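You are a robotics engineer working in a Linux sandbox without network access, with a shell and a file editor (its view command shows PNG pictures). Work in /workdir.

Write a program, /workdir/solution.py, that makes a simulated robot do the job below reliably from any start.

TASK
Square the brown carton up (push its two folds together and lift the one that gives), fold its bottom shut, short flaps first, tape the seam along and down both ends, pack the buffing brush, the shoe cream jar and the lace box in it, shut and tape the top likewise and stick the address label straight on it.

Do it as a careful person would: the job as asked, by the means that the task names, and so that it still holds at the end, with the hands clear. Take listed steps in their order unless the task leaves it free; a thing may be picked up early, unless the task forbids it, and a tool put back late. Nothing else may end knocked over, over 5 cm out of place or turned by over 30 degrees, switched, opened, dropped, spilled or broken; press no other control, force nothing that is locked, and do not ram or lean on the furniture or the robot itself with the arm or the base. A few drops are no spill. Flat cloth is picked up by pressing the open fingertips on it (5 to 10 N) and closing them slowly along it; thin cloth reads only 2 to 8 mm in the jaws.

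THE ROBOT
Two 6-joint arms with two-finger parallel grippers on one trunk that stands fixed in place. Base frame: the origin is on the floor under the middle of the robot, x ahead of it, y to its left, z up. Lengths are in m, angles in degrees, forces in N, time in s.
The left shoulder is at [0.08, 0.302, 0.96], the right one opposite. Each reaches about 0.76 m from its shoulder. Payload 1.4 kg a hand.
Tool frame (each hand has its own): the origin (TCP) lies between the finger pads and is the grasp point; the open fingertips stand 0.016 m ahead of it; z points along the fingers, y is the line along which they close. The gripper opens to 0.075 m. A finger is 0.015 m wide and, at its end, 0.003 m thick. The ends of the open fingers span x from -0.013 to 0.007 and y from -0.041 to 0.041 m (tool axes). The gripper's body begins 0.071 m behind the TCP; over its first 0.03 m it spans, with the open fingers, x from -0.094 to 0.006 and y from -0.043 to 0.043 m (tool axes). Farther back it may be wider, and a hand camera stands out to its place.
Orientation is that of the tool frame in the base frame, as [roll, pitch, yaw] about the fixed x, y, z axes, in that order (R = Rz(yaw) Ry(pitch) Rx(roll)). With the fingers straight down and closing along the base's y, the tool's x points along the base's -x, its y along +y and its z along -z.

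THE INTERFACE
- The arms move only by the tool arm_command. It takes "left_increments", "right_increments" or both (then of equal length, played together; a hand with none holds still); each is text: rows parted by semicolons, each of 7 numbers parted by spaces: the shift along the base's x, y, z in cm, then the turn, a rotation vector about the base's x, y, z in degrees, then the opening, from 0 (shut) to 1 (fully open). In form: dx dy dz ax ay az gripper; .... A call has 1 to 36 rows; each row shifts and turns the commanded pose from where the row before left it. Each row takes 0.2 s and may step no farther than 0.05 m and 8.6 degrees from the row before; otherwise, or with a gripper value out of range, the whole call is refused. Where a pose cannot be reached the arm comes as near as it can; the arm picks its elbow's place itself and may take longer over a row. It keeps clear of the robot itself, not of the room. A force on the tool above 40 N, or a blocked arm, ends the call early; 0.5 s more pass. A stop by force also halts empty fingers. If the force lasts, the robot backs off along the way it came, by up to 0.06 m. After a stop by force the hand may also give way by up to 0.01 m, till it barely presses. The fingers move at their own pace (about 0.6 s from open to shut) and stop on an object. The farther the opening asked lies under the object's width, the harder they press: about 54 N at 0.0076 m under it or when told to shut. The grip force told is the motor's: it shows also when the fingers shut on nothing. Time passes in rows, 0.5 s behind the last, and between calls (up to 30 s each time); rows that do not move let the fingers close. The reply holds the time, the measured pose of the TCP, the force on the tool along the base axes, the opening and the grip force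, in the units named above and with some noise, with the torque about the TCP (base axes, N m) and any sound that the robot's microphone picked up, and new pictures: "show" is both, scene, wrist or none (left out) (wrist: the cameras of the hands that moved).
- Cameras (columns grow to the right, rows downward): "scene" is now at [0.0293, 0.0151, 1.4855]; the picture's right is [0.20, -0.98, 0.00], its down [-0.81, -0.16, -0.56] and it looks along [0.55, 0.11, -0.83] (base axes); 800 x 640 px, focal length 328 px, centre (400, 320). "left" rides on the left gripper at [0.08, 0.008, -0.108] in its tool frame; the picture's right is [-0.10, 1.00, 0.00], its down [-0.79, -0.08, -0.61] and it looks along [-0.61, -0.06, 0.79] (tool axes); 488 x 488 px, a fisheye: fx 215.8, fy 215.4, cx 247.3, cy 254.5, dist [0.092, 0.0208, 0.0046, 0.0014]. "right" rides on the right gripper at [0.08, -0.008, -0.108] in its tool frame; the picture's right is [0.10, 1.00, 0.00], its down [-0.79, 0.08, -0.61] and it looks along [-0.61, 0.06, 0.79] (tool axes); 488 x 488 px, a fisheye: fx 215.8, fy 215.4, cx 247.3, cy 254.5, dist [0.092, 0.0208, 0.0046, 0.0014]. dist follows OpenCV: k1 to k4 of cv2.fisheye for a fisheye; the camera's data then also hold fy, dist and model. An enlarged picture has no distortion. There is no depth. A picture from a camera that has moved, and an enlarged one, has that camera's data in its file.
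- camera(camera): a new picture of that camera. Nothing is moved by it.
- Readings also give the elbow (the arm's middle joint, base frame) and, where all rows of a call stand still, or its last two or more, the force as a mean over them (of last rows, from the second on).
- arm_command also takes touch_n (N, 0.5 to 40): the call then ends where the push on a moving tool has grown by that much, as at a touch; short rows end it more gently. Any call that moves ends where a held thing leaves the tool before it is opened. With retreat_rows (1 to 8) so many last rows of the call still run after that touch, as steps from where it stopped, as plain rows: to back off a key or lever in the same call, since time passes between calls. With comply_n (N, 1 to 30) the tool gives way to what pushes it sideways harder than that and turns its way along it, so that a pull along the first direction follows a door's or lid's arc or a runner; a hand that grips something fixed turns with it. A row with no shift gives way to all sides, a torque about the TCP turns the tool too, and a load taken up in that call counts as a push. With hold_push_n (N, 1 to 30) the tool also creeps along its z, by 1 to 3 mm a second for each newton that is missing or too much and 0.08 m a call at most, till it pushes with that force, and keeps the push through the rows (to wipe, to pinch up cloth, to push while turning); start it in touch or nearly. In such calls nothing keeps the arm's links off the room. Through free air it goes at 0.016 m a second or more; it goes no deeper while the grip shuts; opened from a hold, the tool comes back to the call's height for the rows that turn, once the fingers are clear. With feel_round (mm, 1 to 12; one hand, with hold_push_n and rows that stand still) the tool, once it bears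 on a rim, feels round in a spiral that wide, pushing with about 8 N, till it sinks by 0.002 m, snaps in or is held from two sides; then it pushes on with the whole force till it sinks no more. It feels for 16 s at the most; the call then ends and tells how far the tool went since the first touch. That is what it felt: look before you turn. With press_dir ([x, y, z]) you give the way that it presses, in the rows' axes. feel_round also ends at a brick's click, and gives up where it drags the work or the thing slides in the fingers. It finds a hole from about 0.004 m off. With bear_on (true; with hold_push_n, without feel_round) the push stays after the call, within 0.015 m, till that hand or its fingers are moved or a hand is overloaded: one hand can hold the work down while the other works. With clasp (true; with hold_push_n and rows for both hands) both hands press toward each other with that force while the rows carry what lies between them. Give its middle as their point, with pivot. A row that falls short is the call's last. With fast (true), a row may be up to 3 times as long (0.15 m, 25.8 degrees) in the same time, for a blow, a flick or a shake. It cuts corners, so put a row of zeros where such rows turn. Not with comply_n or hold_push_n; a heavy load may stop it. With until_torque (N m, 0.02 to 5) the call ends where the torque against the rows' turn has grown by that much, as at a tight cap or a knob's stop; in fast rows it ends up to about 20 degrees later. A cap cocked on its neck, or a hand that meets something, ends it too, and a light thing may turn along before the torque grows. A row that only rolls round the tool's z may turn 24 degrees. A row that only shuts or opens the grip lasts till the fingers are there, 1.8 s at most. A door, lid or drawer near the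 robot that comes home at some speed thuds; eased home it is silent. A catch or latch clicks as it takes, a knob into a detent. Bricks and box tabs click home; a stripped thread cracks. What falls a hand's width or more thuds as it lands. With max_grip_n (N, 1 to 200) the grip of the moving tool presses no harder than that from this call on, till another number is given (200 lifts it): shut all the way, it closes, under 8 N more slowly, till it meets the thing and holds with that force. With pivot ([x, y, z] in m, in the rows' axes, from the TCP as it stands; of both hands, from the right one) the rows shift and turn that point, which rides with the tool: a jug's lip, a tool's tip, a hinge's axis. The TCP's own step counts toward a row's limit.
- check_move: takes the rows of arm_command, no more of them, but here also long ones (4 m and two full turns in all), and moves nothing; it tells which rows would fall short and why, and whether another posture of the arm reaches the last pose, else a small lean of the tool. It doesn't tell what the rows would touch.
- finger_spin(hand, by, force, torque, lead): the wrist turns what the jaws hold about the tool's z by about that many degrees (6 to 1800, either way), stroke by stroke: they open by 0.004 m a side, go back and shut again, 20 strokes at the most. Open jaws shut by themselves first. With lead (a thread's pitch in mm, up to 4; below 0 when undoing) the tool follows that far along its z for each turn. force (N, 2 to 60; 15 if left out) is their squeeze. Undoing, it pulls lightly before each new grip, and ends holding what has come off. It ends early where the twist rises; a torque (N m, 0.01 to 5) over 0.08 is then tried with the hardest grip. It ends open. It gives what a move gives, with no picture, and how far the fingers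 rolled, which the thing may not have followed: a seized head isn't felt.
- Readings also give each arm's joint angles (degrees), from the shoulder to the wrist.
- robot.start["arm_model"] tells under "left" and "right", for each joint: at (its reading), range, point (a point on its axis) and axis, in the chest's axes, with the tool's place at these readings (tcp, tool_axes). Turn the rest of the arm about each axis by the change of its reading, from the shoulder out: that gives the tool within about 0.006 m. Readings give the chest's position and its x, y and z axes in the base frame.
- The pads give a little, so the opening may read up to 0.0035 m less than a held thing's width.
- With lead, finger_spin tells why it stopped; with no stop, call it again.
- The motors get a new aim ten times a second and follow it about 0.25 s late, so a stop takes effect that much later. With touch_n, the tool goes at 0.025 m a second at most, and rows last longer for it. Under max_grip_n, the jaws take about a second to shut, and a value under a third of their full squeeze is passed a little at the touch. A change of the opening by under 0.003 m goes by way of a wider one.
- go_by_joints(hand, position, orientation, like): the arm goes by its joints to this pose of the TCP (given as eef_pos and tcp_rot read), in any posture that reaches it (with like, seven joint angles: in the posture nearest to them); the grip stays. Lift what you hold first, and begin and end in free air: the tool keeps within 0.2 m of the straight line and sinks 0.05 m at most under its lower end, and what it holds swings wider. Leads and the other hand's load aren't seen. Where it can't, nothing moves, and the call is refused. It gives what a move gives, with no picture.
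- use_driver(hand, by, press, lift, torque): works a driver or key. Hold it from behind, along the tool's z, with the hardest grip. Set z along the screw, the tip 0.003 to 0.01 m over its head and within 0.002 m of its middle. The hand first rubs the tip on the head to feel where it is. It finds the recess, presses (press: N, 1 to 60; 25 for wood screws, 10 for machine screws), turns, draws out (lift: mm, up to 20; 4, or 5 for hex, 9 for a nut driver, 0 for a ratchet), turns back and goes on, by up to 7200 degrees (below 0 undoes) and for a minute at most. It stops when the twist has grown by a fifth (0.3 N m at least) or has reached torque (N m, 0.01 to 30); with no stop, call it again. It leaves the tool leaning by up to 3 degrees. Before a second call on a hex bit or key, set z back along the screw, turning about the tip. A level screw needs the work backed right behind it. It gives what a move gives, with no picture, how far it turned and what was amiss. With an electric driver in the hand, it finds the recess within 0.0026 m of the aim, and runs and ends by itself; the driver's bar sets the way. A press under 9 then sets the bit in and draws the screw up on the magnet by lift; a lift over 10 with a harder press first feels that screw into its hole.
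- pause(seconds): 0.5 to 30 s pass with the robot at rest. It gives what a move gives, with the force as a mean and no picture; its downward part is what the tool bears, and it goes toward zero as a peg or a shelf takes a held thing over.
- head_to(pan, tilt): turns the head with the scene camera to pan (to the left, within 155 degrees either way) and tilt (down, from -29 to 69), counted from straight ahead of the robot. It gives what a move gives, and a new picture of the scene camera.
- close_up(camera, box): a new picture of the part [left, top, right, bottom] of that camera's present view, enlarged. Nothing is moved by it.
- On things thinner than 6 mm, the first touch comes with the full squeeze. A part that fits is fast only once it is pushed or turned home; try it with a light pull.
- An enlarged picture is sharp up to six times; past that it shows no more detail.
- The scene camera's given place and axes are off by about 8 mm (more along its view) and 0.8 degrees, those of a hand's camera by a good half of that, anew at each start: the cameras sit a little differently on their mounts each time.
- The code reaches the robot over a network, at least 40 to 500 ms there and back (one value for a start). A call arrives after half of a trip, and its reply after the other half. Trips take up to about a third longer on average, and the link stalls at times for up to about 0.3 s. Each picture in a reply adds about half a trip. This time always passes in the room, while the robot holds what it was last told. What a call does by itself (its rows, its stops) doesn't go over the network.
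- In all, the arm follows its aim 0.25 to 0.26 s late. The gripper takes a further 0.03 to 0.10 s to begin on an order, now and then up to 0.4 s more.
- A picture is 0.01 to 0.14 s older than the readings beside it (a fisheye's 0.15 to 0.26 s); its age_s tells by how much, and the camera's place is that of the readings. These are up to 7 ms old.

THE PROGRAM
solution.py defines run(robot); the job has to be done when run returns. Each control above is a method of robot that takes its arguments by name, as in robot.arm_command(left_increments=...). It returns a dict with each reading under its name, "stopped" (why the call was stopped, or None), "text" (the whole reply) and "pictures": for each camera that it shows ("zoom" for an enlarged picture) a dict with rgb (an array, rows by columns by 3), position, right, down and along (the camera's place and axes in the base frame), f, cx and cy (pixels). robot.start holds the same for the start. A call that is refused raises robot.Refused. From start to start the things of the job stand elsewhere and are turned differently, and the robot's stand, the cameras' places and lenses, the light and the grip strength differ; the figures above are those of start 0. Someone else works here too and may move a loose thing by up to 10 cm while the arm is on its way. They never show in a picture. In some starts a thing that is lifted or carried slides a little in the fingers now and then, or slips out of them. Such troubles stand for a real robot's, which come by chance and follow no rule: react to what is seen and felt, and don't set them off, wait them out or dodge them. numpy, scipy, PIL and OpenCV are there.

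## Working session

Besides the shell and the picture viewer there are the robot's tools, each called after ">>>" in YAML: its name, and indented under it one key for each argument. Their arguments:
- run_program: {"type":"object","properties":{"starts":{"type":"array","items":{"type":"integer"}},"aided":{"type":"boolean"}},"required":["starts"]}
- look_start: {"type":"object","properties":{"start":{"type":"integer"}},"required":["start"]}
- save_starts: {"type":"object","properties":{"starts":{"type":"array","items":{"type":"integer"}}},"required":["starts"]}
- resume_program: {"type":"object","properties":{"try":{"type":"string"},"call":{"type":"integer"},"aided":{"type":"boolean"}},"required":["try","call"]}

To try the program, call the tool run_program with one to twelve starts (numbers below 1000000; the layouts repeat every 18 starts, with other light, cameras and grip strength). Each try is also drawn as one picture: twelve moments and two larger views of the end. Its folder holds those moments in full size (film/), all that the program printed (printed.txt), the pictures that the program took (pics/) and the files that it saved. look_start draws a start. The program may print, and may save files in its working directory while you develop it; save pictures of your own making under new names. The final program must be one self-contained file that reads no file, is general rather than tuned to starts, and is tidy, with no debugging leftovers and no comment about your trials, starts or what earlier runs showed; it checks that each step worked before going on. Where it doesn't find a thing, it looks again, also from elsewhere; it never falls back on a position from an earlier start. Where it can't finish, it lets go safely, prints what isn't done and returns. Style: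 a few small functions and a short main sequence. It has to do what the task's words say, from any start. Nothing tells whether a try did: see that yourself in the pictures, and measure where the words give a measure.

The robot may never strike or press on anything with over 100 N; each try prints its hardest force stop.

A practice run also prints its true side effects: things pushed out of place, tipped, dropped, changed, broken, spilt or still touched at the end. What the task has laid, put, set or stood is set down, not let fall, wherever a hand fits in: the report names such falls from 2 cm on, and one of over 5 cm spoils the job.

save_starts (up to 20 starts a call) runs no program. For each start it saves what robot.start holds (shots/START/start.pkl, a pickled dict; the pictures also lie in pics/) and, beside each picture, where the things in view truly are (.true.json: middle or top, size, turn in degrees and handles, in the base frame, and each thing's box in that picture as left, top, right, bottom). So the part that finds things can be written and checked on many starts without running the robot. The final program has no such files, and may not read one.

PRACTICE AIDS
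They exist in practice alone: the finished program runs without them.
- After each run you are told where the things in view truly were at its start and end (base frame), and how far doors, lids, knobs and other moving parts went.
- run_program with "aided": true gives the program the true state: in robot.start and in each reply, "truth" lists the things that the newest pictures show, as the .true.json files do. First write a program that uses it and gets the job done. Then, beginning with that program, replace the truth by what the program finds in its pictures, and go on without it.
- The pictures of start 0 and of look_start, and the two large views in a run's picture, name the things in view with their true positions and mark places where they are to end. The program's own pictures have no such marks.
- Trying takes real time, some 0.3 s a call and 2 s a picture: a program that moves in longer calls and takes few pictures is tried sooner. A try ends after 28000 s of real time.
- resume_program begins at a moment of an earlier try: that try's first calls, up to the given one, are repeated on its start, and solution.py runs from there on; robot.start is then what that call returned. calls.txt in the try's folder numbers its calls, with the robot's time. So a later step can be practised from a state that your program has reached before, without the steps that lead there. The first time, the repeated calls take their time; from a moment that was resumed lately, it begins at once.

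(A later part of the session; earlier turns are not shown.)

```bash
cd /workdir; cat dev/lf.py; echo ------; cat dev/gun.py; echo ------; cat dev/ta.py; echo -----; cat dev/mk.sh
```

```text
def aim(az,el,roll=0): return rot(Z,az)@rot(Y,el)@rot(X,roll)@frame(X,-Z)
def stand_pose(b,tag='look'):
    b.carton(tag); t=b.truth['inside']
    return A(*t['top'][:2],b.truth['brown carton']['centre'][2]+0.0505),(b.truth['brown carton']['yaw']+180)%180-90
def pinch(c,yaw,s,th=0,out=0,grip=None,push=0,k=1):
    F=rot(Z,yaw); Q=rot(Y,-s*th); R=F@Q@aim(-90*k,47)
    return to(c+F@(X*s*0.0765+Q@A(0,0.068*k,0.058))-R[:,2]*out,R,grip,push=-Z*push if np.isscalar(push) else push,at=(0,0,0))
def on_flap(c,yaw,s,th,r,l,off=0):
    return c+rot(Z,yaw)@(X*s*0.0765+rot(Y,-s*th)@A(s*(0.004+off),l,r))
def on_short(c,yaw,s,th,N=0,V=0,off=0,r=0.052):
    F=rot(Z,yaw); o=F@Y*s; t=np.radians(th); e=np.cos(t)*Z-o*np.sin(t); n=o*np.cos(t)+Z*np.sin(t)
    return to(c-Z*0.004+o*0.1117+e*r+n*(0.005+off),F@aim(-s*90,np.interp(th,(0,60,120),(35,55,72))),0,at=TIP,push=-n*N-Z*V)
def crease(b,h,force=5.5):
    c,yaw=stand_pose(b); F=rot(Z,yaw); s=SIDE[h]; o=F@Y*s; g='right' if s>0 else 'left'
    def step(th,N=0,V=0,off=0):
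        return {h:on_short(c,yaw,s,th,N,V,off),g:to(c-Z*0.03-o*(0.1157+off),F@aim(s*90,35),0,at=TIP,push=o*N*max(np.cos(np.radians(th)),0))}
    def go(*steps,**kw): b.go(**{k:[s[k] for s in steps] for k in SIDE},**kw)
    go(step(0,off=0.04),step(0,off=0.012),w=70); b.settle('left','right',n=1)
    go(step(0),step(5,force,2),step(15,force,2),step(30,3,2.5),step(45,2,2),step(60,1,2),step(75,0,2),step(90,0,2),step(100,0,2),v=0.05)
    go(*[step(t) for t in(90,70,50)],step(30,off=0.04),v=0.12); b.carton('free')
def deep(b,h):
    c,yaw=stand_pose(b); F=rot(Z,yaw); s=SIDE[h]; o=F@Y*s; H=c-Z*0.004+o*0.1117; g='right' if s>0 else 'left'
    def step(th,N=0,off=0,r=0.052): return {h:on_short(c,yaw,s,th,N,0,off,r),g:pinch(c,yaw,-1,push=o*N*np.cos(np.radians(th))-Z*2,k=-s)}
    def go(*steps,**kw): b.go(**{k:[s[k] for s in steps] for k in SIDE},**kw)
    b.go(**{h:[step(30,off=0.04)[h],step(45,off=0.01)[h]],g:[pinch(c,yaw,-1,0,0.06,0.45,k=-s),pinch(c,yaw,-1,k=-s)]},w=70); b.settle('left','right',n=1); b.go(**{g:to(grip=0)}); b.rep('by')
    go(step(60,1),step(75,2),step(90,2),step(105,2),step(120,2),step(132,2,r=0.055),step(141,3,r=0.057),v=0.05)
    b.robot.pause(seconds=25); c1,y1=stand_pose(b,'most')
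    d=(c1-Z*0.004+rot(Z,y1)@Y*s*0.1117-b.arm[h].now()); print('   d %.0f h %.0f'%(d@o*1e3,d[2]*1e3),(c1-c).round(3),b.arm[h].force.round())
    go(*[step(t) for t in(130,110,90,60)],step(40,off=0.04),v=0.12); b.go(**{g:to(grip=0.45,push=0)}); 
    if h=='left': b.go(**{g:pinch(c,yaw,-1,0,0.06,k=-s)})
def longs(b,xy,yaw):
    c0,yaw0=stand_pose(b); c=A(*xy,c0[2]); F=rot(Z,yaw); L,R=b.L,b.R
    b.go(pinch(c0,yaw0,-1),to(A(0.35,-0.33,1.0),aim(20,60),0,at=TIP),w=70); b.settle('left',n=1); b.go(to(grip=0)); b.rep('pinch',['left'])
    b.go([pinch(c0+(c-c0)*t,yaw0+(yaw-yaw0)*t,-1) for t in(0.33,0.66,1)],v=0.08,w=20); b.settle('left',n=1)
    b.go(pinch(c,yaw,-1,push=3)); stand_pose(b)
    for th in(15,30,42): b.go(pinch(c,yaw,-1,th,push=7),w=20); b.carton('roll%d'%th)
    b.go(pinch(c,yaw,-1,21),w=30); b.go(to(grip=0.4)); b.go(pinch(c,yaw,-1,21,0.06),v=0.1); b.carton('let go')
    def press(th,N=0,off=0,back=0): return to(on_flap(c,yaw,-1,th,0.052,-0.07-back,off),F@aim(0,55),0,at=TIP,push=-Z*N)
    b.go([pinch(c,yaw,1,0,0.06),pinch(c,yaw,1)],[press(15,0,0.04,0.08),press(15,0,0.012)],w=70); b.settle('left','right',n=1); b.go(to(grip=0))
    b.go(right=[press(30,0.5),press(45,1),press(60,3),press(75,5),press(90,7),press(90,12)],v=0.05); b.carton('near'); b.rep()
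    for th in(15,30,42): b.go(pinch(c,yaw,1,th,push=4),w=20); b.carton('roll%d'%th)
    b.go(pinch(c,yaw,1,21),w=30); b.go(to(grip=0.4)); b.go(pinch(c,yaw,1,21,0.06),v=0.1); b.carton('let go')
    T=F@aim(-90,45); f=1 if T[:,1]@F@X>0 else -1
    def hook(th,N=0,off=0,l=0.08): return to(on_flap(c,yaw,1,th,0.054,l,off),T,0.6,at=TIP,finger=f,push=-Z*N)
    b.go([hook(15,0,0.012,0.15),hook(15,0,0.012)],w=70); b.settle('left',n=1); b.rep('by')
    b.go([hook(30,1),hook(45,3),hook(60,5),hook(75,6),hook(90,8),hook(90,14)],v=0.05); b.carton('held'); b.rep()
    b.go(right=[press(90),press(90,0,0.08),to(A(0.35,-0.33,1.0),DOWN,1,at=(0,0,0))],w=70); b.carton('alone'); b.rep(); b.zoom('scene',c,90,b.last)
------
ROLLER=A(0.1415,-0.0505,0.003); GRIP=A(-0.047,-0.018,-0.002); GUN_COM=A(0.02,0,0)
def gun_pose(b):
    t=b.truth['red tape gun']; print('gun',t['centre'],t['yaw'],t['tilt']); return A(t['centre']),rot(Z,t['yaw'])
def grip_frame(flip,tilt):
    g=np.radians(tilt); return frame(A(np.sin(g),0,-np.cos(g)),X*flip)
def gun_R(u,h):
    h=np.radians(h); gx=-(np.cos(h)*u+np.sin(h)*Z); gz=np.cross(Z,u); return np.column_stack([gx,np.cross(gz,gx),gz])
def take_gun(b,flip,tilt,weight=3):
    b.cam(); c,G=gun_pose(b); K=grip_frame(flip,tilt); p=c+G@GRIP; R=b.R
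    print('margin',margin('right',p,G@K),margin('right',p+Z*0.07,G@K))
    b.go(right=[to(p+Z*0.07,G@K,0.8,at=(0,0,0)),to(p+Z*0.04)],w=70); b.settle('right',n=1); b.go(right=to(p),v=0.06); b.settle('right',n=1); b.rep('at',['right'])
    b.go(right=to(grip=0)); print('gap',R.gap,b.r['right_grip_force'],b.robot.pause(seconds=0.6)['right_ft_force'])
    R.load=(weight,K.T@(GUN_COM-GRIP)); return p,G,K
def lay_gun(b,p,G,K):
    b.go(right=[to(p+Z*0.04,G@K,at=(0,0,0)),to(p+Z*0.015)],v=0.1); b.settle('right',n=1); b.rep('over',['right']); b.cam(); gun_pose(b)
    b.R.load=None; b.go(right=to(p),v=0.04); b.rep('laid',['right']); b.go(right=to(grip=0.8)); b.go(right=to(p+Z*0.08),v=0.1)
------
def fetch_gun(b,u):
    travel(b,'right',A(0.42,-0.43,0.93),DOWN,0.8)
    p,G,K=take_gun(b,1,10,4); b.go(right=to(p+Z*0.08),v=0.05)
    b.go(right=[to(A(0.42,-0.40,0.93),rot(Z,-150)@K),to(A(0.47,-0.30,1.07),gun_R(u,90)@K)]); b.R.use(K.T@(ROLLER-GRIP)); return K
LOG=[]
def gun_truth(b,K,fix=False):
    b.cam(); t=b.truth['red tape gun']; G=b.R.Rm@K.T; mine=b.R.tcp-G@GRIP; hd=A(t['handles'][0])-t['centre']
    LOG.append((b.R.joints.tolist(),b.R.push.tolist(),b.R.at.tolist(),t))
    w=np.cross(unit(G@A(-0.097,-0.018,0)),unit(hd)); roller=A(t['centre'])+Rot.from_rotvec(w).as_matrix()@G@ROLLER
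    if fix: b.R.use(b.R.Rm.T@(roller-b.R.tcp))
    return roller
def stiffness(a): J=jac(a.hand,a.q,a.point())[:3]; return np.linalg.inv(J@np.diag(1/STIFF)@J.T)
def tape(b,c,yaw):
    F=rot(Z,yaw); u=F@Y; K=fetch_gun(b,u); R=b.R; state=dict(T=1.,side=0.)
    def at(l,h,e,push=0): return to(c+u*l+Z*h,gun_R(u,e)@K,push=push)
    def show(tag,zoom=True):
        b.carton(tag)
        if zoom: b.zoom('scene',R.now(),75,b.last)
    def step(l,h,e,way,N,tries=2):
        w=np.radians(way); t=np.cos(w)*u+np.sin(w)*Z; n=np.cos(w)*Z-np.sin(w)*u
        for _ in range(tries):
            b.go(right=at(l,h,e,t*state['T']+F@X*state['side']-n*N),v=0.04); err=R.lag(); k=stiffness(R)@(err-n*(n@err))
            state['T']=np.clip(state['T']+0.6*k@t,0,14); state['side']=np.clip(state['side']+0.6*k@F@X,-4,4)
            if np.linalg.norm(err-n*(n@err))<0.005: break
        print('   l %4.0f h %3.0f at'%(l*1e3,h*1e3),(F.T@(R.now()-c)*1e3).round(),'true',(F.T@(gun_truth(b,K)-c)*1e3).round(),'T %.1f side %.1f'%(state['T'],state['side']))
    b.go(right=at(-0.15,-0.04,88)); b.settle('right'); gun_truth(b,K,True); b.go(right=at(-0.145,-0.045,88)); b.settle('right'); print(stiffness(R))
    b.go(right=[at(-0.1256,-0.045,88),at(-0.1256,-0.045,88,u*3)],v=0.03)
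    for h in(-0.035,-0.025,-0.012,0): step(-0.1256,h,88,90,3,3)
    show('wall')
    step(-0.1225,0.0105,88,45,3,3); step(-0.113,0.014,88,0,5,3); show('edge')
    for l in(-0.1,-0.085,-0.07): step(l,0.014,88,0,8)
    show('top')
    import pickle; pickle.dump((LOG,K),open('log.pkl','wb'))
-----
#!/bin/bash
# builds solution.py from the library and an experiment read from stdin
cat /workdir/dev/lib.py - > /workdir/solution.py; python3 -m py_compile /workdir/solution.py
```

```bash
cd /workdir; sed -n '/^def fetch_gun/,$p' runs/051_start14/solution.py; cat runs/051_start14/printed.txt | tail -50; echo; sed -n '/^def run/,$p' runs/052_start14/solution.py; tail -40 runs/052_start14/printed.txt; cat dev/sq.py dev/tp.py
```

```text
def fetch_gun(b,u):
    travel(b,'right',A(0.42,-0.43,0.93),DOWN,0.8)
    p,G,K=take_gun(b,1,10,4); b.go(right=to(p+Z*0.08),v=0.05)
    b.go(right=[to(A(0.42,-0.40,0.93),rot(Z,-150)@K),to(A(0.47,-0.30,1.07),gun_R(u,90)@K)]); b.R.use(K.T@(ROLLER-GRIP)); return K
def gun_truth(b,K):
    t=b.truth['red tape gun']; G=b.R.Rm@K.T; mine=b.R.tcp-G@GRIP; hd=A(t['handles'][0])-t['centre']
    print('gun err',((A(t['centre'])-mine)*1e3).round(),'handle in G',(G.T@hd*1e3).round())
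def tape(b,c,yaw):
    F=rot(Z,yaw); u=F@Y; K=fetch_gun(b,u); R=b.R
    def at(l,h,e,pl=0,ph=0): return to(c+u*l+Z*h,gun_R(u,e)@K,push=u*pl+Z*ph)
    def show(tag,zoom=True):
        b.carton(tag); d=F.T@(R.now()-c); print('    roller',(d*1e3).round(),'F',(F.T@R.force).round(),[k for k in b.truth if 'tape' in k])
        if zoom: b.zoom('scene',R.now(),75,b.last)
    b.go(right=at(-0.15,-0.04,88)); b.settle('right'); show('by'); gun_truth(b,K)
    b.go(right=[at(-0.1256,-0.04,88),at(-0.1256,-0.04,88,4)],v=0.03); show('wall')
    b.go(right=[at(-0.1256,0,88,4),at(-0.1225,0.0105,88,3,-3),at(-0.113,0.014,88,0,-6)],v=0.03); show('edge')
    b.go(right=at(-0.04,0.014,85,0,-6),v=0.04); show('top')
    b.go(to(push=0),v=0.05); b.go([to(b.L.p+Z*0.02+u*0.05),to(A(0.3,0.36,0.98))]); show('left off')
    b.go(right=at(0.04,0.014,65,0,-6),v=0.04); show('middle')
    b.go(right=at(0.113,0.014,45,0,-6),v=0.04); show('end')
    b.go(right=[at(0.1225,0.0105,45,-1,-3),at(0.1256,0,45,-2),at(0.1256,-0.055,45,-2)],v=0.03); show('down')
    for e in(55,65,75): b.go(right=at(0.1256+max(0,0.0235*np.sin(np.radians(e))-0.0115*np.cos(np.radians(e))-0.012),-0.055,e,-2),w=15); show('tilt%d'%e)
    b.go(right=at(0.16,-0.055,70),v=0.03); show('away')
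def run(robot):
    CAL.update(CAL14); b=Bot(robot); resync(b); c,yaw=stand_pose(b)
    b.L.use(TIP,0); b.go(to(c+rot(Z,yaw)@A(0,0.08,0.008),rot(Z,yaw)@aim(-90,45),push=-Z*16)); b.carton('held'); tape(b,c,yaw)
look C [0.368, -0.094, 0.866] -62.0 90 Kb:78 Kt:1 Kw:91 fb:80 lb:89 lw:89 rb:89 rw:89
held C [0.366, -0.092, 0.868] -62.0 90 Kb:90 Kw:91 fb:90 lb:90 lw:89 rb:90 rw:89
gun [0.491, -0.479, 0.769] -105.0 0
margin 35.52707636551888 28.1074358260732
at      t304 r [ 0.486 -0.428  0.766] lag [ 0.2 -1.4  1.4] [ 0. -0. -0.] F [-5.  1.  0.]
gap 0.0219 52.1 [-1.8, -0.3, -0.4]
by C [0.366, -0.092, 0.869] -62.0 90 Kb:90 Kw:91 fb:90 lb:90 lw:89 rb:90
    roller [   2. -150.  -40.] F [ 2. -1. -2.] ['red tape gun']
gun err [ -3.   3. -11.] handle in G [-93. -19.   6.]
wall C [0.365, -0.089, 0.87] -62.0 90 Kb:90 Kw:91 fb:90 lb:90 lw:89 rb:90 rw:89
    roller [   6. -128.  -38.] F [ 3. -5. -3.] ['red tape gun']
edge C [0.364, -0.087, 0.872] -62.0 90 Kb:90 Kw:91 fb:90 lb:90 lw:89 rb:90
    roller [ -26. -120.  -22.] F [ 3. -3. -3.] ['red tape gun']
top C [0.361, -0.085, 0.874] -62.0 90 Kb:90 Kw:91 fb:90 lb:90 lw:89 rb:90 rw:89
    roller [ -36. -109.  -25.] F [ 1. -7. -2.] ['red tape gun']
   >> t333 ['heard: rip']
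   >> t336 ['heard: snap']
left off C [0.317, 0.026, 0.866] -68.0 90 Kb:53 Kw:91 fb:53 lb:88 lw:89 rb:88 rw:89
    roller [-38. -45. -31.] F [ 3. -1. -2.] ['red tape gun']
middle C [0.297, 0.085, 0.866] -72.0 90 Kb:52 Kw:91 fb:53 lb:88 lw:89 rb:88 rw:89
    roller [-27.  39. -30.] F [-3. -2. -3.] ['red tape gun']
end C [0.277, 0.197, 0.864] -79.0 88 Kb:51 Kw:91 fb:53 lb:88 lw:89 rb:88 rw:89
    roller [ -5. 124. -14.] F [-4. -5. -4.] ['red tape gun']
down C [0.273, 0.205, 0.864] -80.0 88 Kb:50 Kw:91 fb:53 lb:88 lw:89 rb:88 rw:89
    roller [ -6. 110. -49.] F [ 1.  1. -2.] ['red tape gun']
tilt55 C [0.273, 0.205, 0.864] -80.0 88 Kb:50 Kw:91 fb:53 lb:88 lw:89 rb:88 rw:89
    roller [ -3. 108. -56.] F [ 2.  3. -6.] ['red tape gun']
tilt65 C [0.273, 0.205, 0.864] -80.0 88 Kb:50 Kw:91 fb:53 lb:88 lw:89 rb:88 rw:89
    roller [ -2. 111. -56.] F [ 3.  3. -3.] ['red tape gun']
tilt75 C [0.273, 0.205, 0.864] -80.0 88 Kb:50 Kw:91 fb:53 lb:88 lw:89 rb:88 rw:89
    roller [ -2. 112. -58.] F [ 4.  4. -4.] ['red tape gun']
away C [0.272, 0.215, 0.864] -80.0 88 Kb:50 Kw:91 fb:53 lb:88 lw:89 rb:88 rw:89
    roller [  2. 162. -53.] F [-1. -1. -4.] ['red tape gun']

def run(robot):
    CAL.update(CAL14); b=Bot(robot); resync(b); c,yaw=stand_pose(b); F=rot(Z,yaw)
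    b.L.use(TIP,0); b.go([to(c+F@A(0,0.08,0.008),F@aim(-90,45),push=-Z*6),to(c+F@A(0,-0.01,0.008)),to(push=-Z*24)],v=0.06); c,yaw=stand_pose(b); b.rep(); tape(b,c,yaw)
look C [0.368, -0.094, 0.866] -62.0 90 Kb:78 Kt:1 Kw:91 fb:80 lb:89 lw:89 rb:89 rw:89
   >> t296 ['stopped in row 16 (left hand): the arm was blocked (hand on something outside); the commanded pose is now the measured one']
look C [0.37, -0.099, 0.866] -62.0 90 Kb:80 Kw:91 fb:82 lb:89 lw:89 rb:89 rw:89
        t296 l [ 0.455 -0.081  0.948] lag [0. 0. 0.] [0. 0. 0.] F [-2.  1.  4.] | r [ 0.347 -0.331  1.002] lag [0. 0. 0.] [0. 0. 0.] F [-0.  1.  0.]
gun [0.491, -0.479, 0.769] -105.0 0
margin 35.52707636551888 28.1074358260732
at      t307 r [ 0.485 -0.427  0.766] lag [ 0.7 -1.8  1.2] [-0. -0. -0.] F [-9. -1.  2.]
gap 0.0219 51.9 [-4.7, -0.3, 0.7]
[[ 367.2711  193.4292 -350.9221]
 [ 193.4292  202.8908 -200.9742]
 [-350.9221 -200.9742  451.4377]]
   l -126 h -35 at [   6. -115.  -28.] true [   5. -113.  -29.] T 0.0 side 0.2
   l -126 h -25 at [   2. -114.  -23.] true [   3. -112.  -24.] T 0.0 side -0.1
   l -126 h -12 at [   1. -113.  -11.] true [   1. -110.  -12.] T 0.0 side 0.0
   l -126 h   0 at [   2. -112.    2.] true [  -0. -109.    1.] T 0.0 side -0.1
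wall C [0.362, -0.087, 0.866] -61.0 90 Kb:76 Kw:91 fb:80 lb:89 lw:89 rb:89 rw:89
   l -122 h  10 at [   3. -106.   13.] true [   1. -103.   12.] T 0.0 side 4.0
   l -113 h  14 at [  -2. -113.    6.] true [  -3. -115.    4.] T 0.1 side 3.2
edge C [0.362, -0.087, 0.866] -61.0 90 Kb:76 Kw:91 fb:79 lb:89 lw:89 rb:89 rw:89
   l -100 h  14 at [ -20. -107.  -21.] true [ -25. -110.  -25.] T 1.7 side 4.0
   l  -85 h  14 at [-20. -84. -21.] true [-24. -85. -25.] T 2.8 side 4.0
   l  -70 h  14 at [-20. -62. -20.] true [-23. -62. -25.] T 3.0 side 4.0
top C [0.337, -0.04, 0.866] -62.0 90 Kb:75 Kw:93 fb:79 lb:89 lw:87 rb:89 rw:87
def crack(b,hR=0.0088,force=24,dx=-0.01):
    L,R=b.L,b.R; fl,fr,a,l=flat_frame(b); fl=fl+a*dx; fr=fr+a*dx
    RL,RR=rot(a,-38)@frame(-Z,-a),rot(a,20)@frame(-Z,-a)
    pl,pr=fl+l*0.009,fr-l*0.012
    b.go([to(pl+Z*0.09,RL,1,at=TIP,finger=1),to(pl+Z*0.025)],[to(pr+Z*0.09,RR,1,at=TIP,finger=-1),to(pr+Z*0.02)]); b.settle('left','right',n=1)
    b.go(to(pl-Z*0.005),to(pr-Z*0.012),v=0.04)
    z0=R.now()[2]; pl=L.now()
    b.go(to(pl,push=-Z*6),to(A(*pr[:2],z0+hR)),v=0.05); b.settle('right',tol=0.0008)
    b.go(right=to(R.p+l*0.045),v=0.03)
    b.go(to(L.now(),push=-Z*6-l*(force-6)),to(R.now(),push=l*force))
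    s0=np.linalg.norm(L.now()-R.now())
    b.go(right=to(R.now()+Z*0.045+l*0.006),v=0.03)
    shrink=s0-np.linalg.norm(L.now()-R.now()); b.carton('shrink %.1f'%(shrink*1e3))
    return a,l,z0
def swing(b,a,l,z0,end=145):
    L,R=b.L,b.R; t=R.now(); th0=np.arcsin((t[2]-z0-0.0037)/0.15); O=t+0.15*(np.cos(th0)*l-np.sin(th0)*Z)
    def arc(th,inward,along):
        th=np.radians(th); e=-np.cos(th)*l+np.sin(th)*Z; tan=np.sin(th)*l+np.cos(th)*Z
        return to(O+0.15*e,push=-e*inward+tan*along)
    b.go(to(push=-Z*6-l*8),arc(27,14,3),v=0.05)
    b.go(to(grip=0))
    b.go([to(push=-Z*6-l*4)],[arc(40,8,3),arc(55,6,3),arc(70,4,3),arc(80,3,3),arc(90,2,2)],v=0.06); b.carton('90'); b.rep()
    b.go(right=to(R.p-Z*0.024,push=l*1.5-Z*4),v=0.04); b.carton('top'); b.rep(); b.zoom('scene',O+Z*0.07+l*0.1,130,b.last)
    b.go(to(L.now()+l*0.03+Z*0.04,push=0),v=0.08); b.go(to(L.p+Z*0.15+l*0.08)); b.carton('left off')
    top=R.now()
    def over(th,slide=0): th=np.radians(th); return to(top+0.15*(-np.cos(th)*l+(np.sin(th)-1)*Z)-l*slide,push=-Z*3)
    b.go(right=[over(105),over(120)],v=0.06); b.carton('120'); b.rep()
    b.go(right=[over(130,0.025),over(end,0.06)],v=0.06); b.carton('end'); b.rep(); b.zoom('scene',O+Z*0.07+l*0.1,130,b.last)
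    b.go(right=[over(130,0.06),over(115,0.06),over(100,0.06)],v=0.06); b.carton('back'); b.rep()
    b.go(right=to(R.p+Z*0.06-l*0.03,push=0),v=0.06); b.carton('free')
    return O
HALF_L,HALF_W,REACH,SHUT=0.1136,0.0785,0.127,0.055
def box_R(yaw,k): return rot(Z,yaw)@rot(Y,90*k)
def rest_height(R,shut): return TABLE+abs(R[2,2])*HALF_W+max(R[2,0]*(SHUT if shut else REACH),-R[2,0]*REACH)
def tip(b,xy0,yaw0,k,xy1,yaw1,shut=False,turn=1,force=10,spot=(0.01,0,0)):
    def pose(h,t,style,lift=0,out=0,push=0):
        s=SIDE[h]; yaw=yaw0+(yaw1-yaw0)*t; R=box_R(yaw,k+turn*t); phi,iota=style
        C=A(*(A(xy0)+(A(xy1)-A(xy0))*t),rest_height(R,shut)+lift)
        T=box_R(yaw,phi/90+turn*t)@frame(rot(Z,-s*iota)@X,y=-s*Z)
        return to(C+R@(A(spot)+Y*s*(HALF_L+out)),T,0.85,push=-s*R[:,1]*push,at=TIP)
    marks=[(0,0,0.03),(0,0,0),(0.4,0.018,0),(0.7,0.018,0),(1,0.018,0),(1,0,0.03)]
    def score(h,style): return min(margin(h,w['p']-w['R']@TIP,w['R']) for w in (pose(h,m[0],style,*m[1:]) for m in marks))
    style={h:max(((p,i) for p in range(15,60 if turn else 95,5) for i in(35,45,55,65)),key=lambda s:score(h,s)) for h in SIDE}
    print(style,[round(score(h,style[h])) for h in SIDE])
    def go(*steps,**kw): b.go(*[[pose(h,t,style[h],*rest) for t,*rest in steps] for h in SIDE],**kw)
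    go((0,0.07,0.05),(0,0,0.025),w=60); b.settle('left','right',n=1); b.rep('beside')
    go((0,0,0),v=0.04); go((0,0,0,force)); b.rep('clasp')
    go(*[(t,0.018,0,force) for t in np.linspace(0,1,10)],v=0.1,w=30); b.carton('turned'); b.rep()
    go((1,-0.003,0,force),v=0.04); b.carton('down'); b.rep()
    go((1,0,0),(1,0,0.03),v=0.06)
    b.go(*[to(a.p+Z*0.04+(SIDE[h]*Y-X)*0.05,turn_toward(a.R)) for h,a in b.arm.items()]); b.carton('free')
def turn_toward(R): return turn(R,frame(A(0.5,0,-1),-X),0.5)
```

```bash
cd /workdir; ls runs/051_start14 runs/051_start14/pics runs/052_start14/pics | tail -60; ls v
```

```text
237_zoom.json
237_zoom.png
239_scene.json
239_scene.png
240_zoom.json
240_zoom.png
242_scene.json
242_scene.png
243_zoom.json
243_zoom.png
245_scene.json
245_scene.png
246_zoom.json
246_zoom.png
248_scene.json
248_scene.png
249_zoom.json
249_zoom.png

runs/052_start14/pics:
194_scene.json
194_scene.png
197_scene.json
197_scene.png
199_scene.json
199_scene.png
201_scene.json
201_scene.png
215_scene.json
215_scene.png
224_scene.json
224_scene.png
226_scene.json
226_scene.png
228_scene.json
228_scene.png
230_scene.json
230_scene.png
231_scene.json
231_scene.png
232_zoom.json
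232_zoom.png
236_scene.json
236_scene.png
239_scene.json
239_scene.png
240_scene.json
240_scene.png
241_zoom.json
241_zoom.png
244_scene.json
244_scene.png
247_scene.json
247_scene.png
250_scene.json
250_scene.png
251_scene.json
251_scene.png
252_zoom.json
252_zoom.png
a.png
b.png
lay0.png
lay1.png
m.png
```

```bash
cd /workdir; cat dev/mont.py; python3 dev/mont.py 051_start14 zoom 3 1500 210 240; ls runs/051_start14/pics | grep png | tr '\n' ' '; ls runs/051_start14 runs/051_start14/film
```

```text
import sys,glob,re
from PIL import Image,ImageDraw
# mont.py RUN pattern cols width [from] [to]; scene pictures are cropped to the work area
run=sorted(glob.glob('/workdir/runs/%s*'%sys.argv[1]))[-1] if sys.argv[1]!='-' else sorted(glob.glob('/workdir/runs/*'),key=lambda s:int(s.split('/')[-1].split('_')[0]))[-1]
fs=sorted((f for f in glob.glob(run+'/pics/*.png') if re.search(sys.argv[2],f.split('/')[-1])),key=lambda f:int(f.split('/')[-1].split('_')[0]))
cols=int(sys.argv[3]);w=int(sys.argv[4])
a=int(sys.argv[5]) if len(sys.argv)>5 else 0; b=int(sys.argv[6]) if len(sys.argv)>6 else None
fs=fs[a:b]
ims=[Image.open(f).convert('RGB') for f in fs]; ims=[i.crop((200,130,600,450)) if 'scene' in f else i for i,f in zip(ims,fs)]
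ims=[i.resize((w,i.height*w//i.width),Image.LANCZOS) for i in ims]
h=max(i.height for i in ims)
M=Image.new('RGB',(cols*w,h*((len(ims)+cols-1)//cols)))
for i,(im,f) in enumerate(zip(ims,fs)):
    ImageDraw.Draw(im).text((3,3),f.split('/')[-1][:-4],fill=(255,255,0)); M.paste(im,((i%cols)*w,(i//cols)*h))
M.save('/workdir/v/m.png'); print(run,len(fs),M.size)
193_scene.png 196_scene.png 198_scene.png 200_scene.png 214_scene.png 215_zoom.png 217_scene.png 218_zoom.png 220_scene.png 221_zoom.png 223_scene.png 224_zoom.png 227_scene.png 228_zoom.png 230_scene.png 231_zoom.png 233_scene.png 234_zoom.png 236_scene.png 237_zoom.png 239_scene.png 240_zoom.png 242_scene.png 243_zoom.png 245_scene.png 246_zoom.png 248_scene.png 249_zoom.png runs/051_start14:
calls.txt
film
film.png
pics
printed.txt
solution.py

runs/051_start14/film:
00_154s.png
01_192s.png
02_244s.png
03_272s.png
04_289s.png
05_297s.png
06_319s.png
07_330s.png
08_340s.png
09_349s.png
10_357s.png
11_361s.pngTraceback (most recent call last):
  File "/workdir/dev/mont.py", line 11, in <module>
    h=max(i.height for i in ims)
ValueError: max() iterable argument is empty
```

View /workdir/v/m.png

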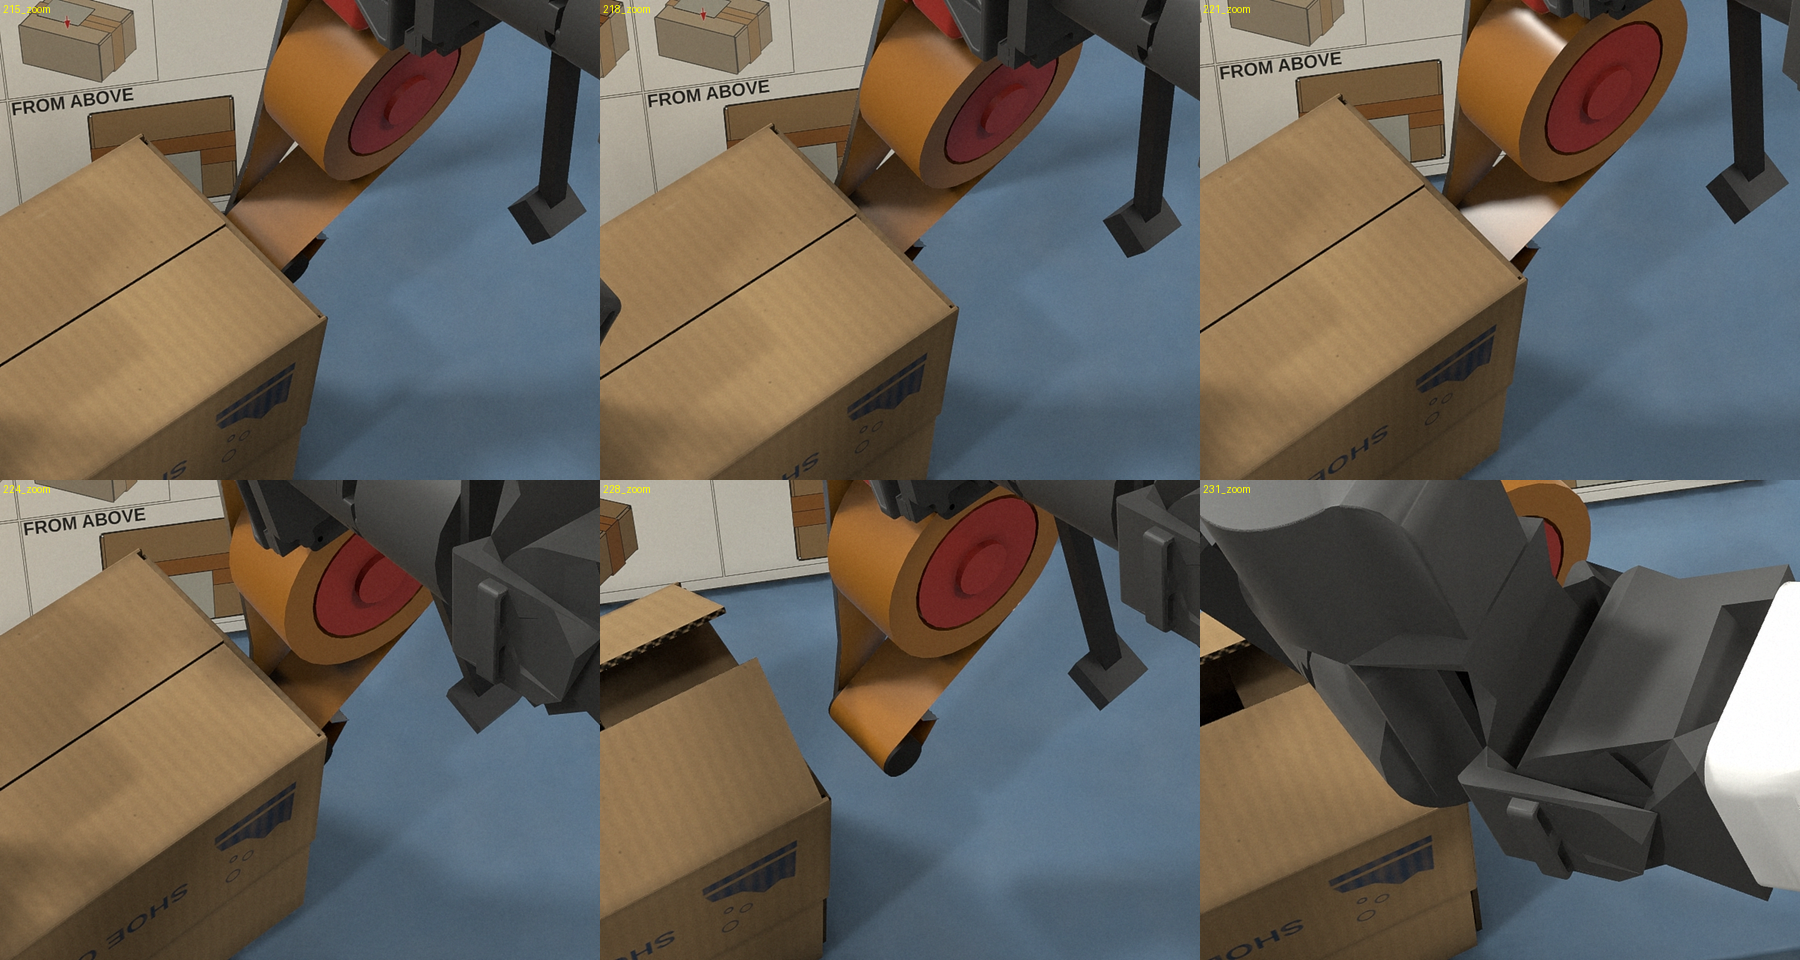

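```bash
cd /workdir; ls runs | head -20; for r in 001 002 003 004 005; do ls runs/${r}_*/pics | grep zoom.png | tr '\n' ' '; echo; done; cat runs/052_start14/calls.txt | sed -n '150,200p' | cut -c1-200
```

```text
002_start8
003_start8
004_start8
005_start8
006_start8
007_start8
008_start8
009_start8
010_start8
011_start8
012_start8
013_start8
014_start14
015_start14
016_start14
017_start14
018_start14
019_start4
020_start14
021_start14

003_zoom.png 004_zoom.png 005_zoom.png 006_zoom.png 007_zoom.png 008_zoom.png 009_zoom.png 010_zoom.png 
015_zoom.png 018_zoom.png 024_zoom.png 026_zoom.png 027_zoom.png 


150 277.6 s camera
151 279.8 s arm_command
152 281.0 s arm_command
153 284.5 s arm_command
154 284.8 s camera
155 288.4 s arm_command
156 288.8 s camera
157 290.1 s go_by_joints
158 291.2 s go_by_joints
159 291.5 s camera
160 296.3 s arm_command
161 296.6 s camera
162 298.8 s arm_command
163 299.1 s camera
164 302.8 s arm_command
165 303.8 s arm_command
166 305.5 s arm_command
167 306.7 s arm_command
168 308.1 s arm_command
169 309.6 s pause
170 312.0 s arm_command
171 316.5 s arm_command
172 317.9 s arm_command
173 319.0 s arm_command
174 320.1 s arm_command
175 321.1 s arm_command
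176 321.4 s camera
177 322.7 s arm_command
178 323.8 s arm_command
179 324.8 s arm_command
180 325.9 s arm_command
181 327.7 s arm_command
182 329.0 s arm_command
183 330.0 s arm_command
184 331.1 s arm_command
185 331.4 s camera
186 332.9 s arm_command
187 333.2 s camera
188 334.7 s arm_command
189 335.1 s camera
190 336.5 s arm_command
191 336.8 s camera
192 337.4 s camera
193 337.9 s close_up
194 339.4 s arm_command
195 340.4 s arm_command
196 341.5 s arm_command
197 341.9 s camera
198 343.3 s arm_command
199 344.5 s arm_command
200 344.8 s camerals: cannot access 'runs/001_*/pics': No such file or directory
```

```bash
cd /workdir; python3 dev/mont.py 002_start8 zoom 3 640
```

```text
/workdir/runs/002_start8 8 (1920, 1536)
```

View /workdir/v/m.png

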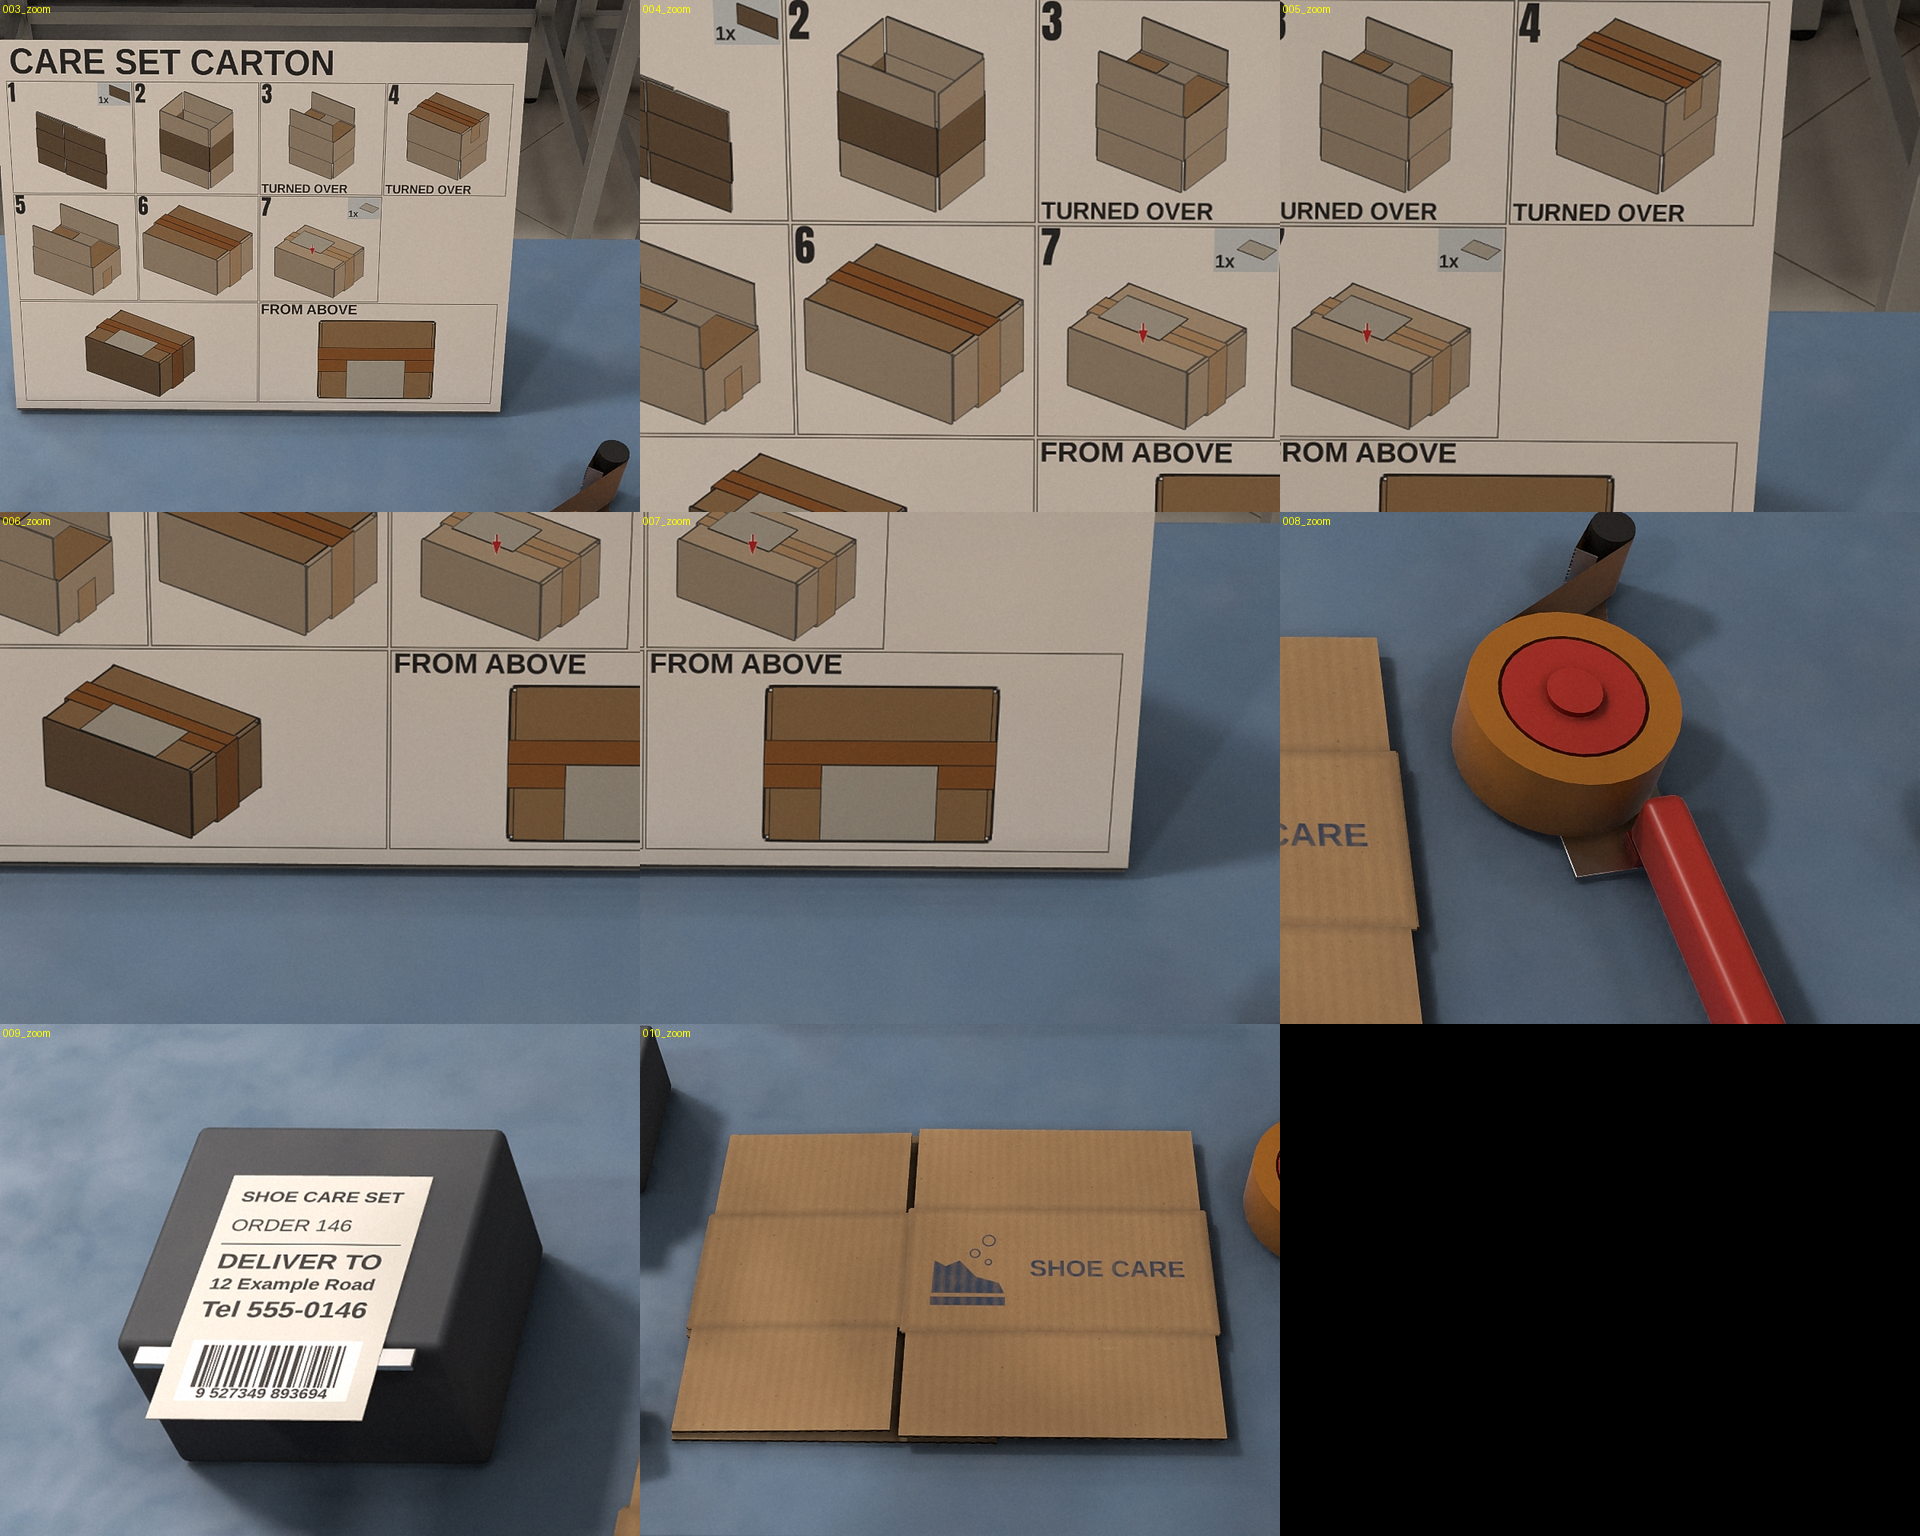

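```bash
cd /workdir; python3 - <<'E'
from PIL import Image
im=Image.open('runs/051_start14/film.png'); print(im.size)
im=Image.open('runs/052_start14/film.png'); print(im.size)
E
python3 dev/mont.py 052_start14 zoom 3 640
```

```text
(1280, 1000)
(1280, 1000)
/workdir/runs/052_start14 3 (1920, 512)
```

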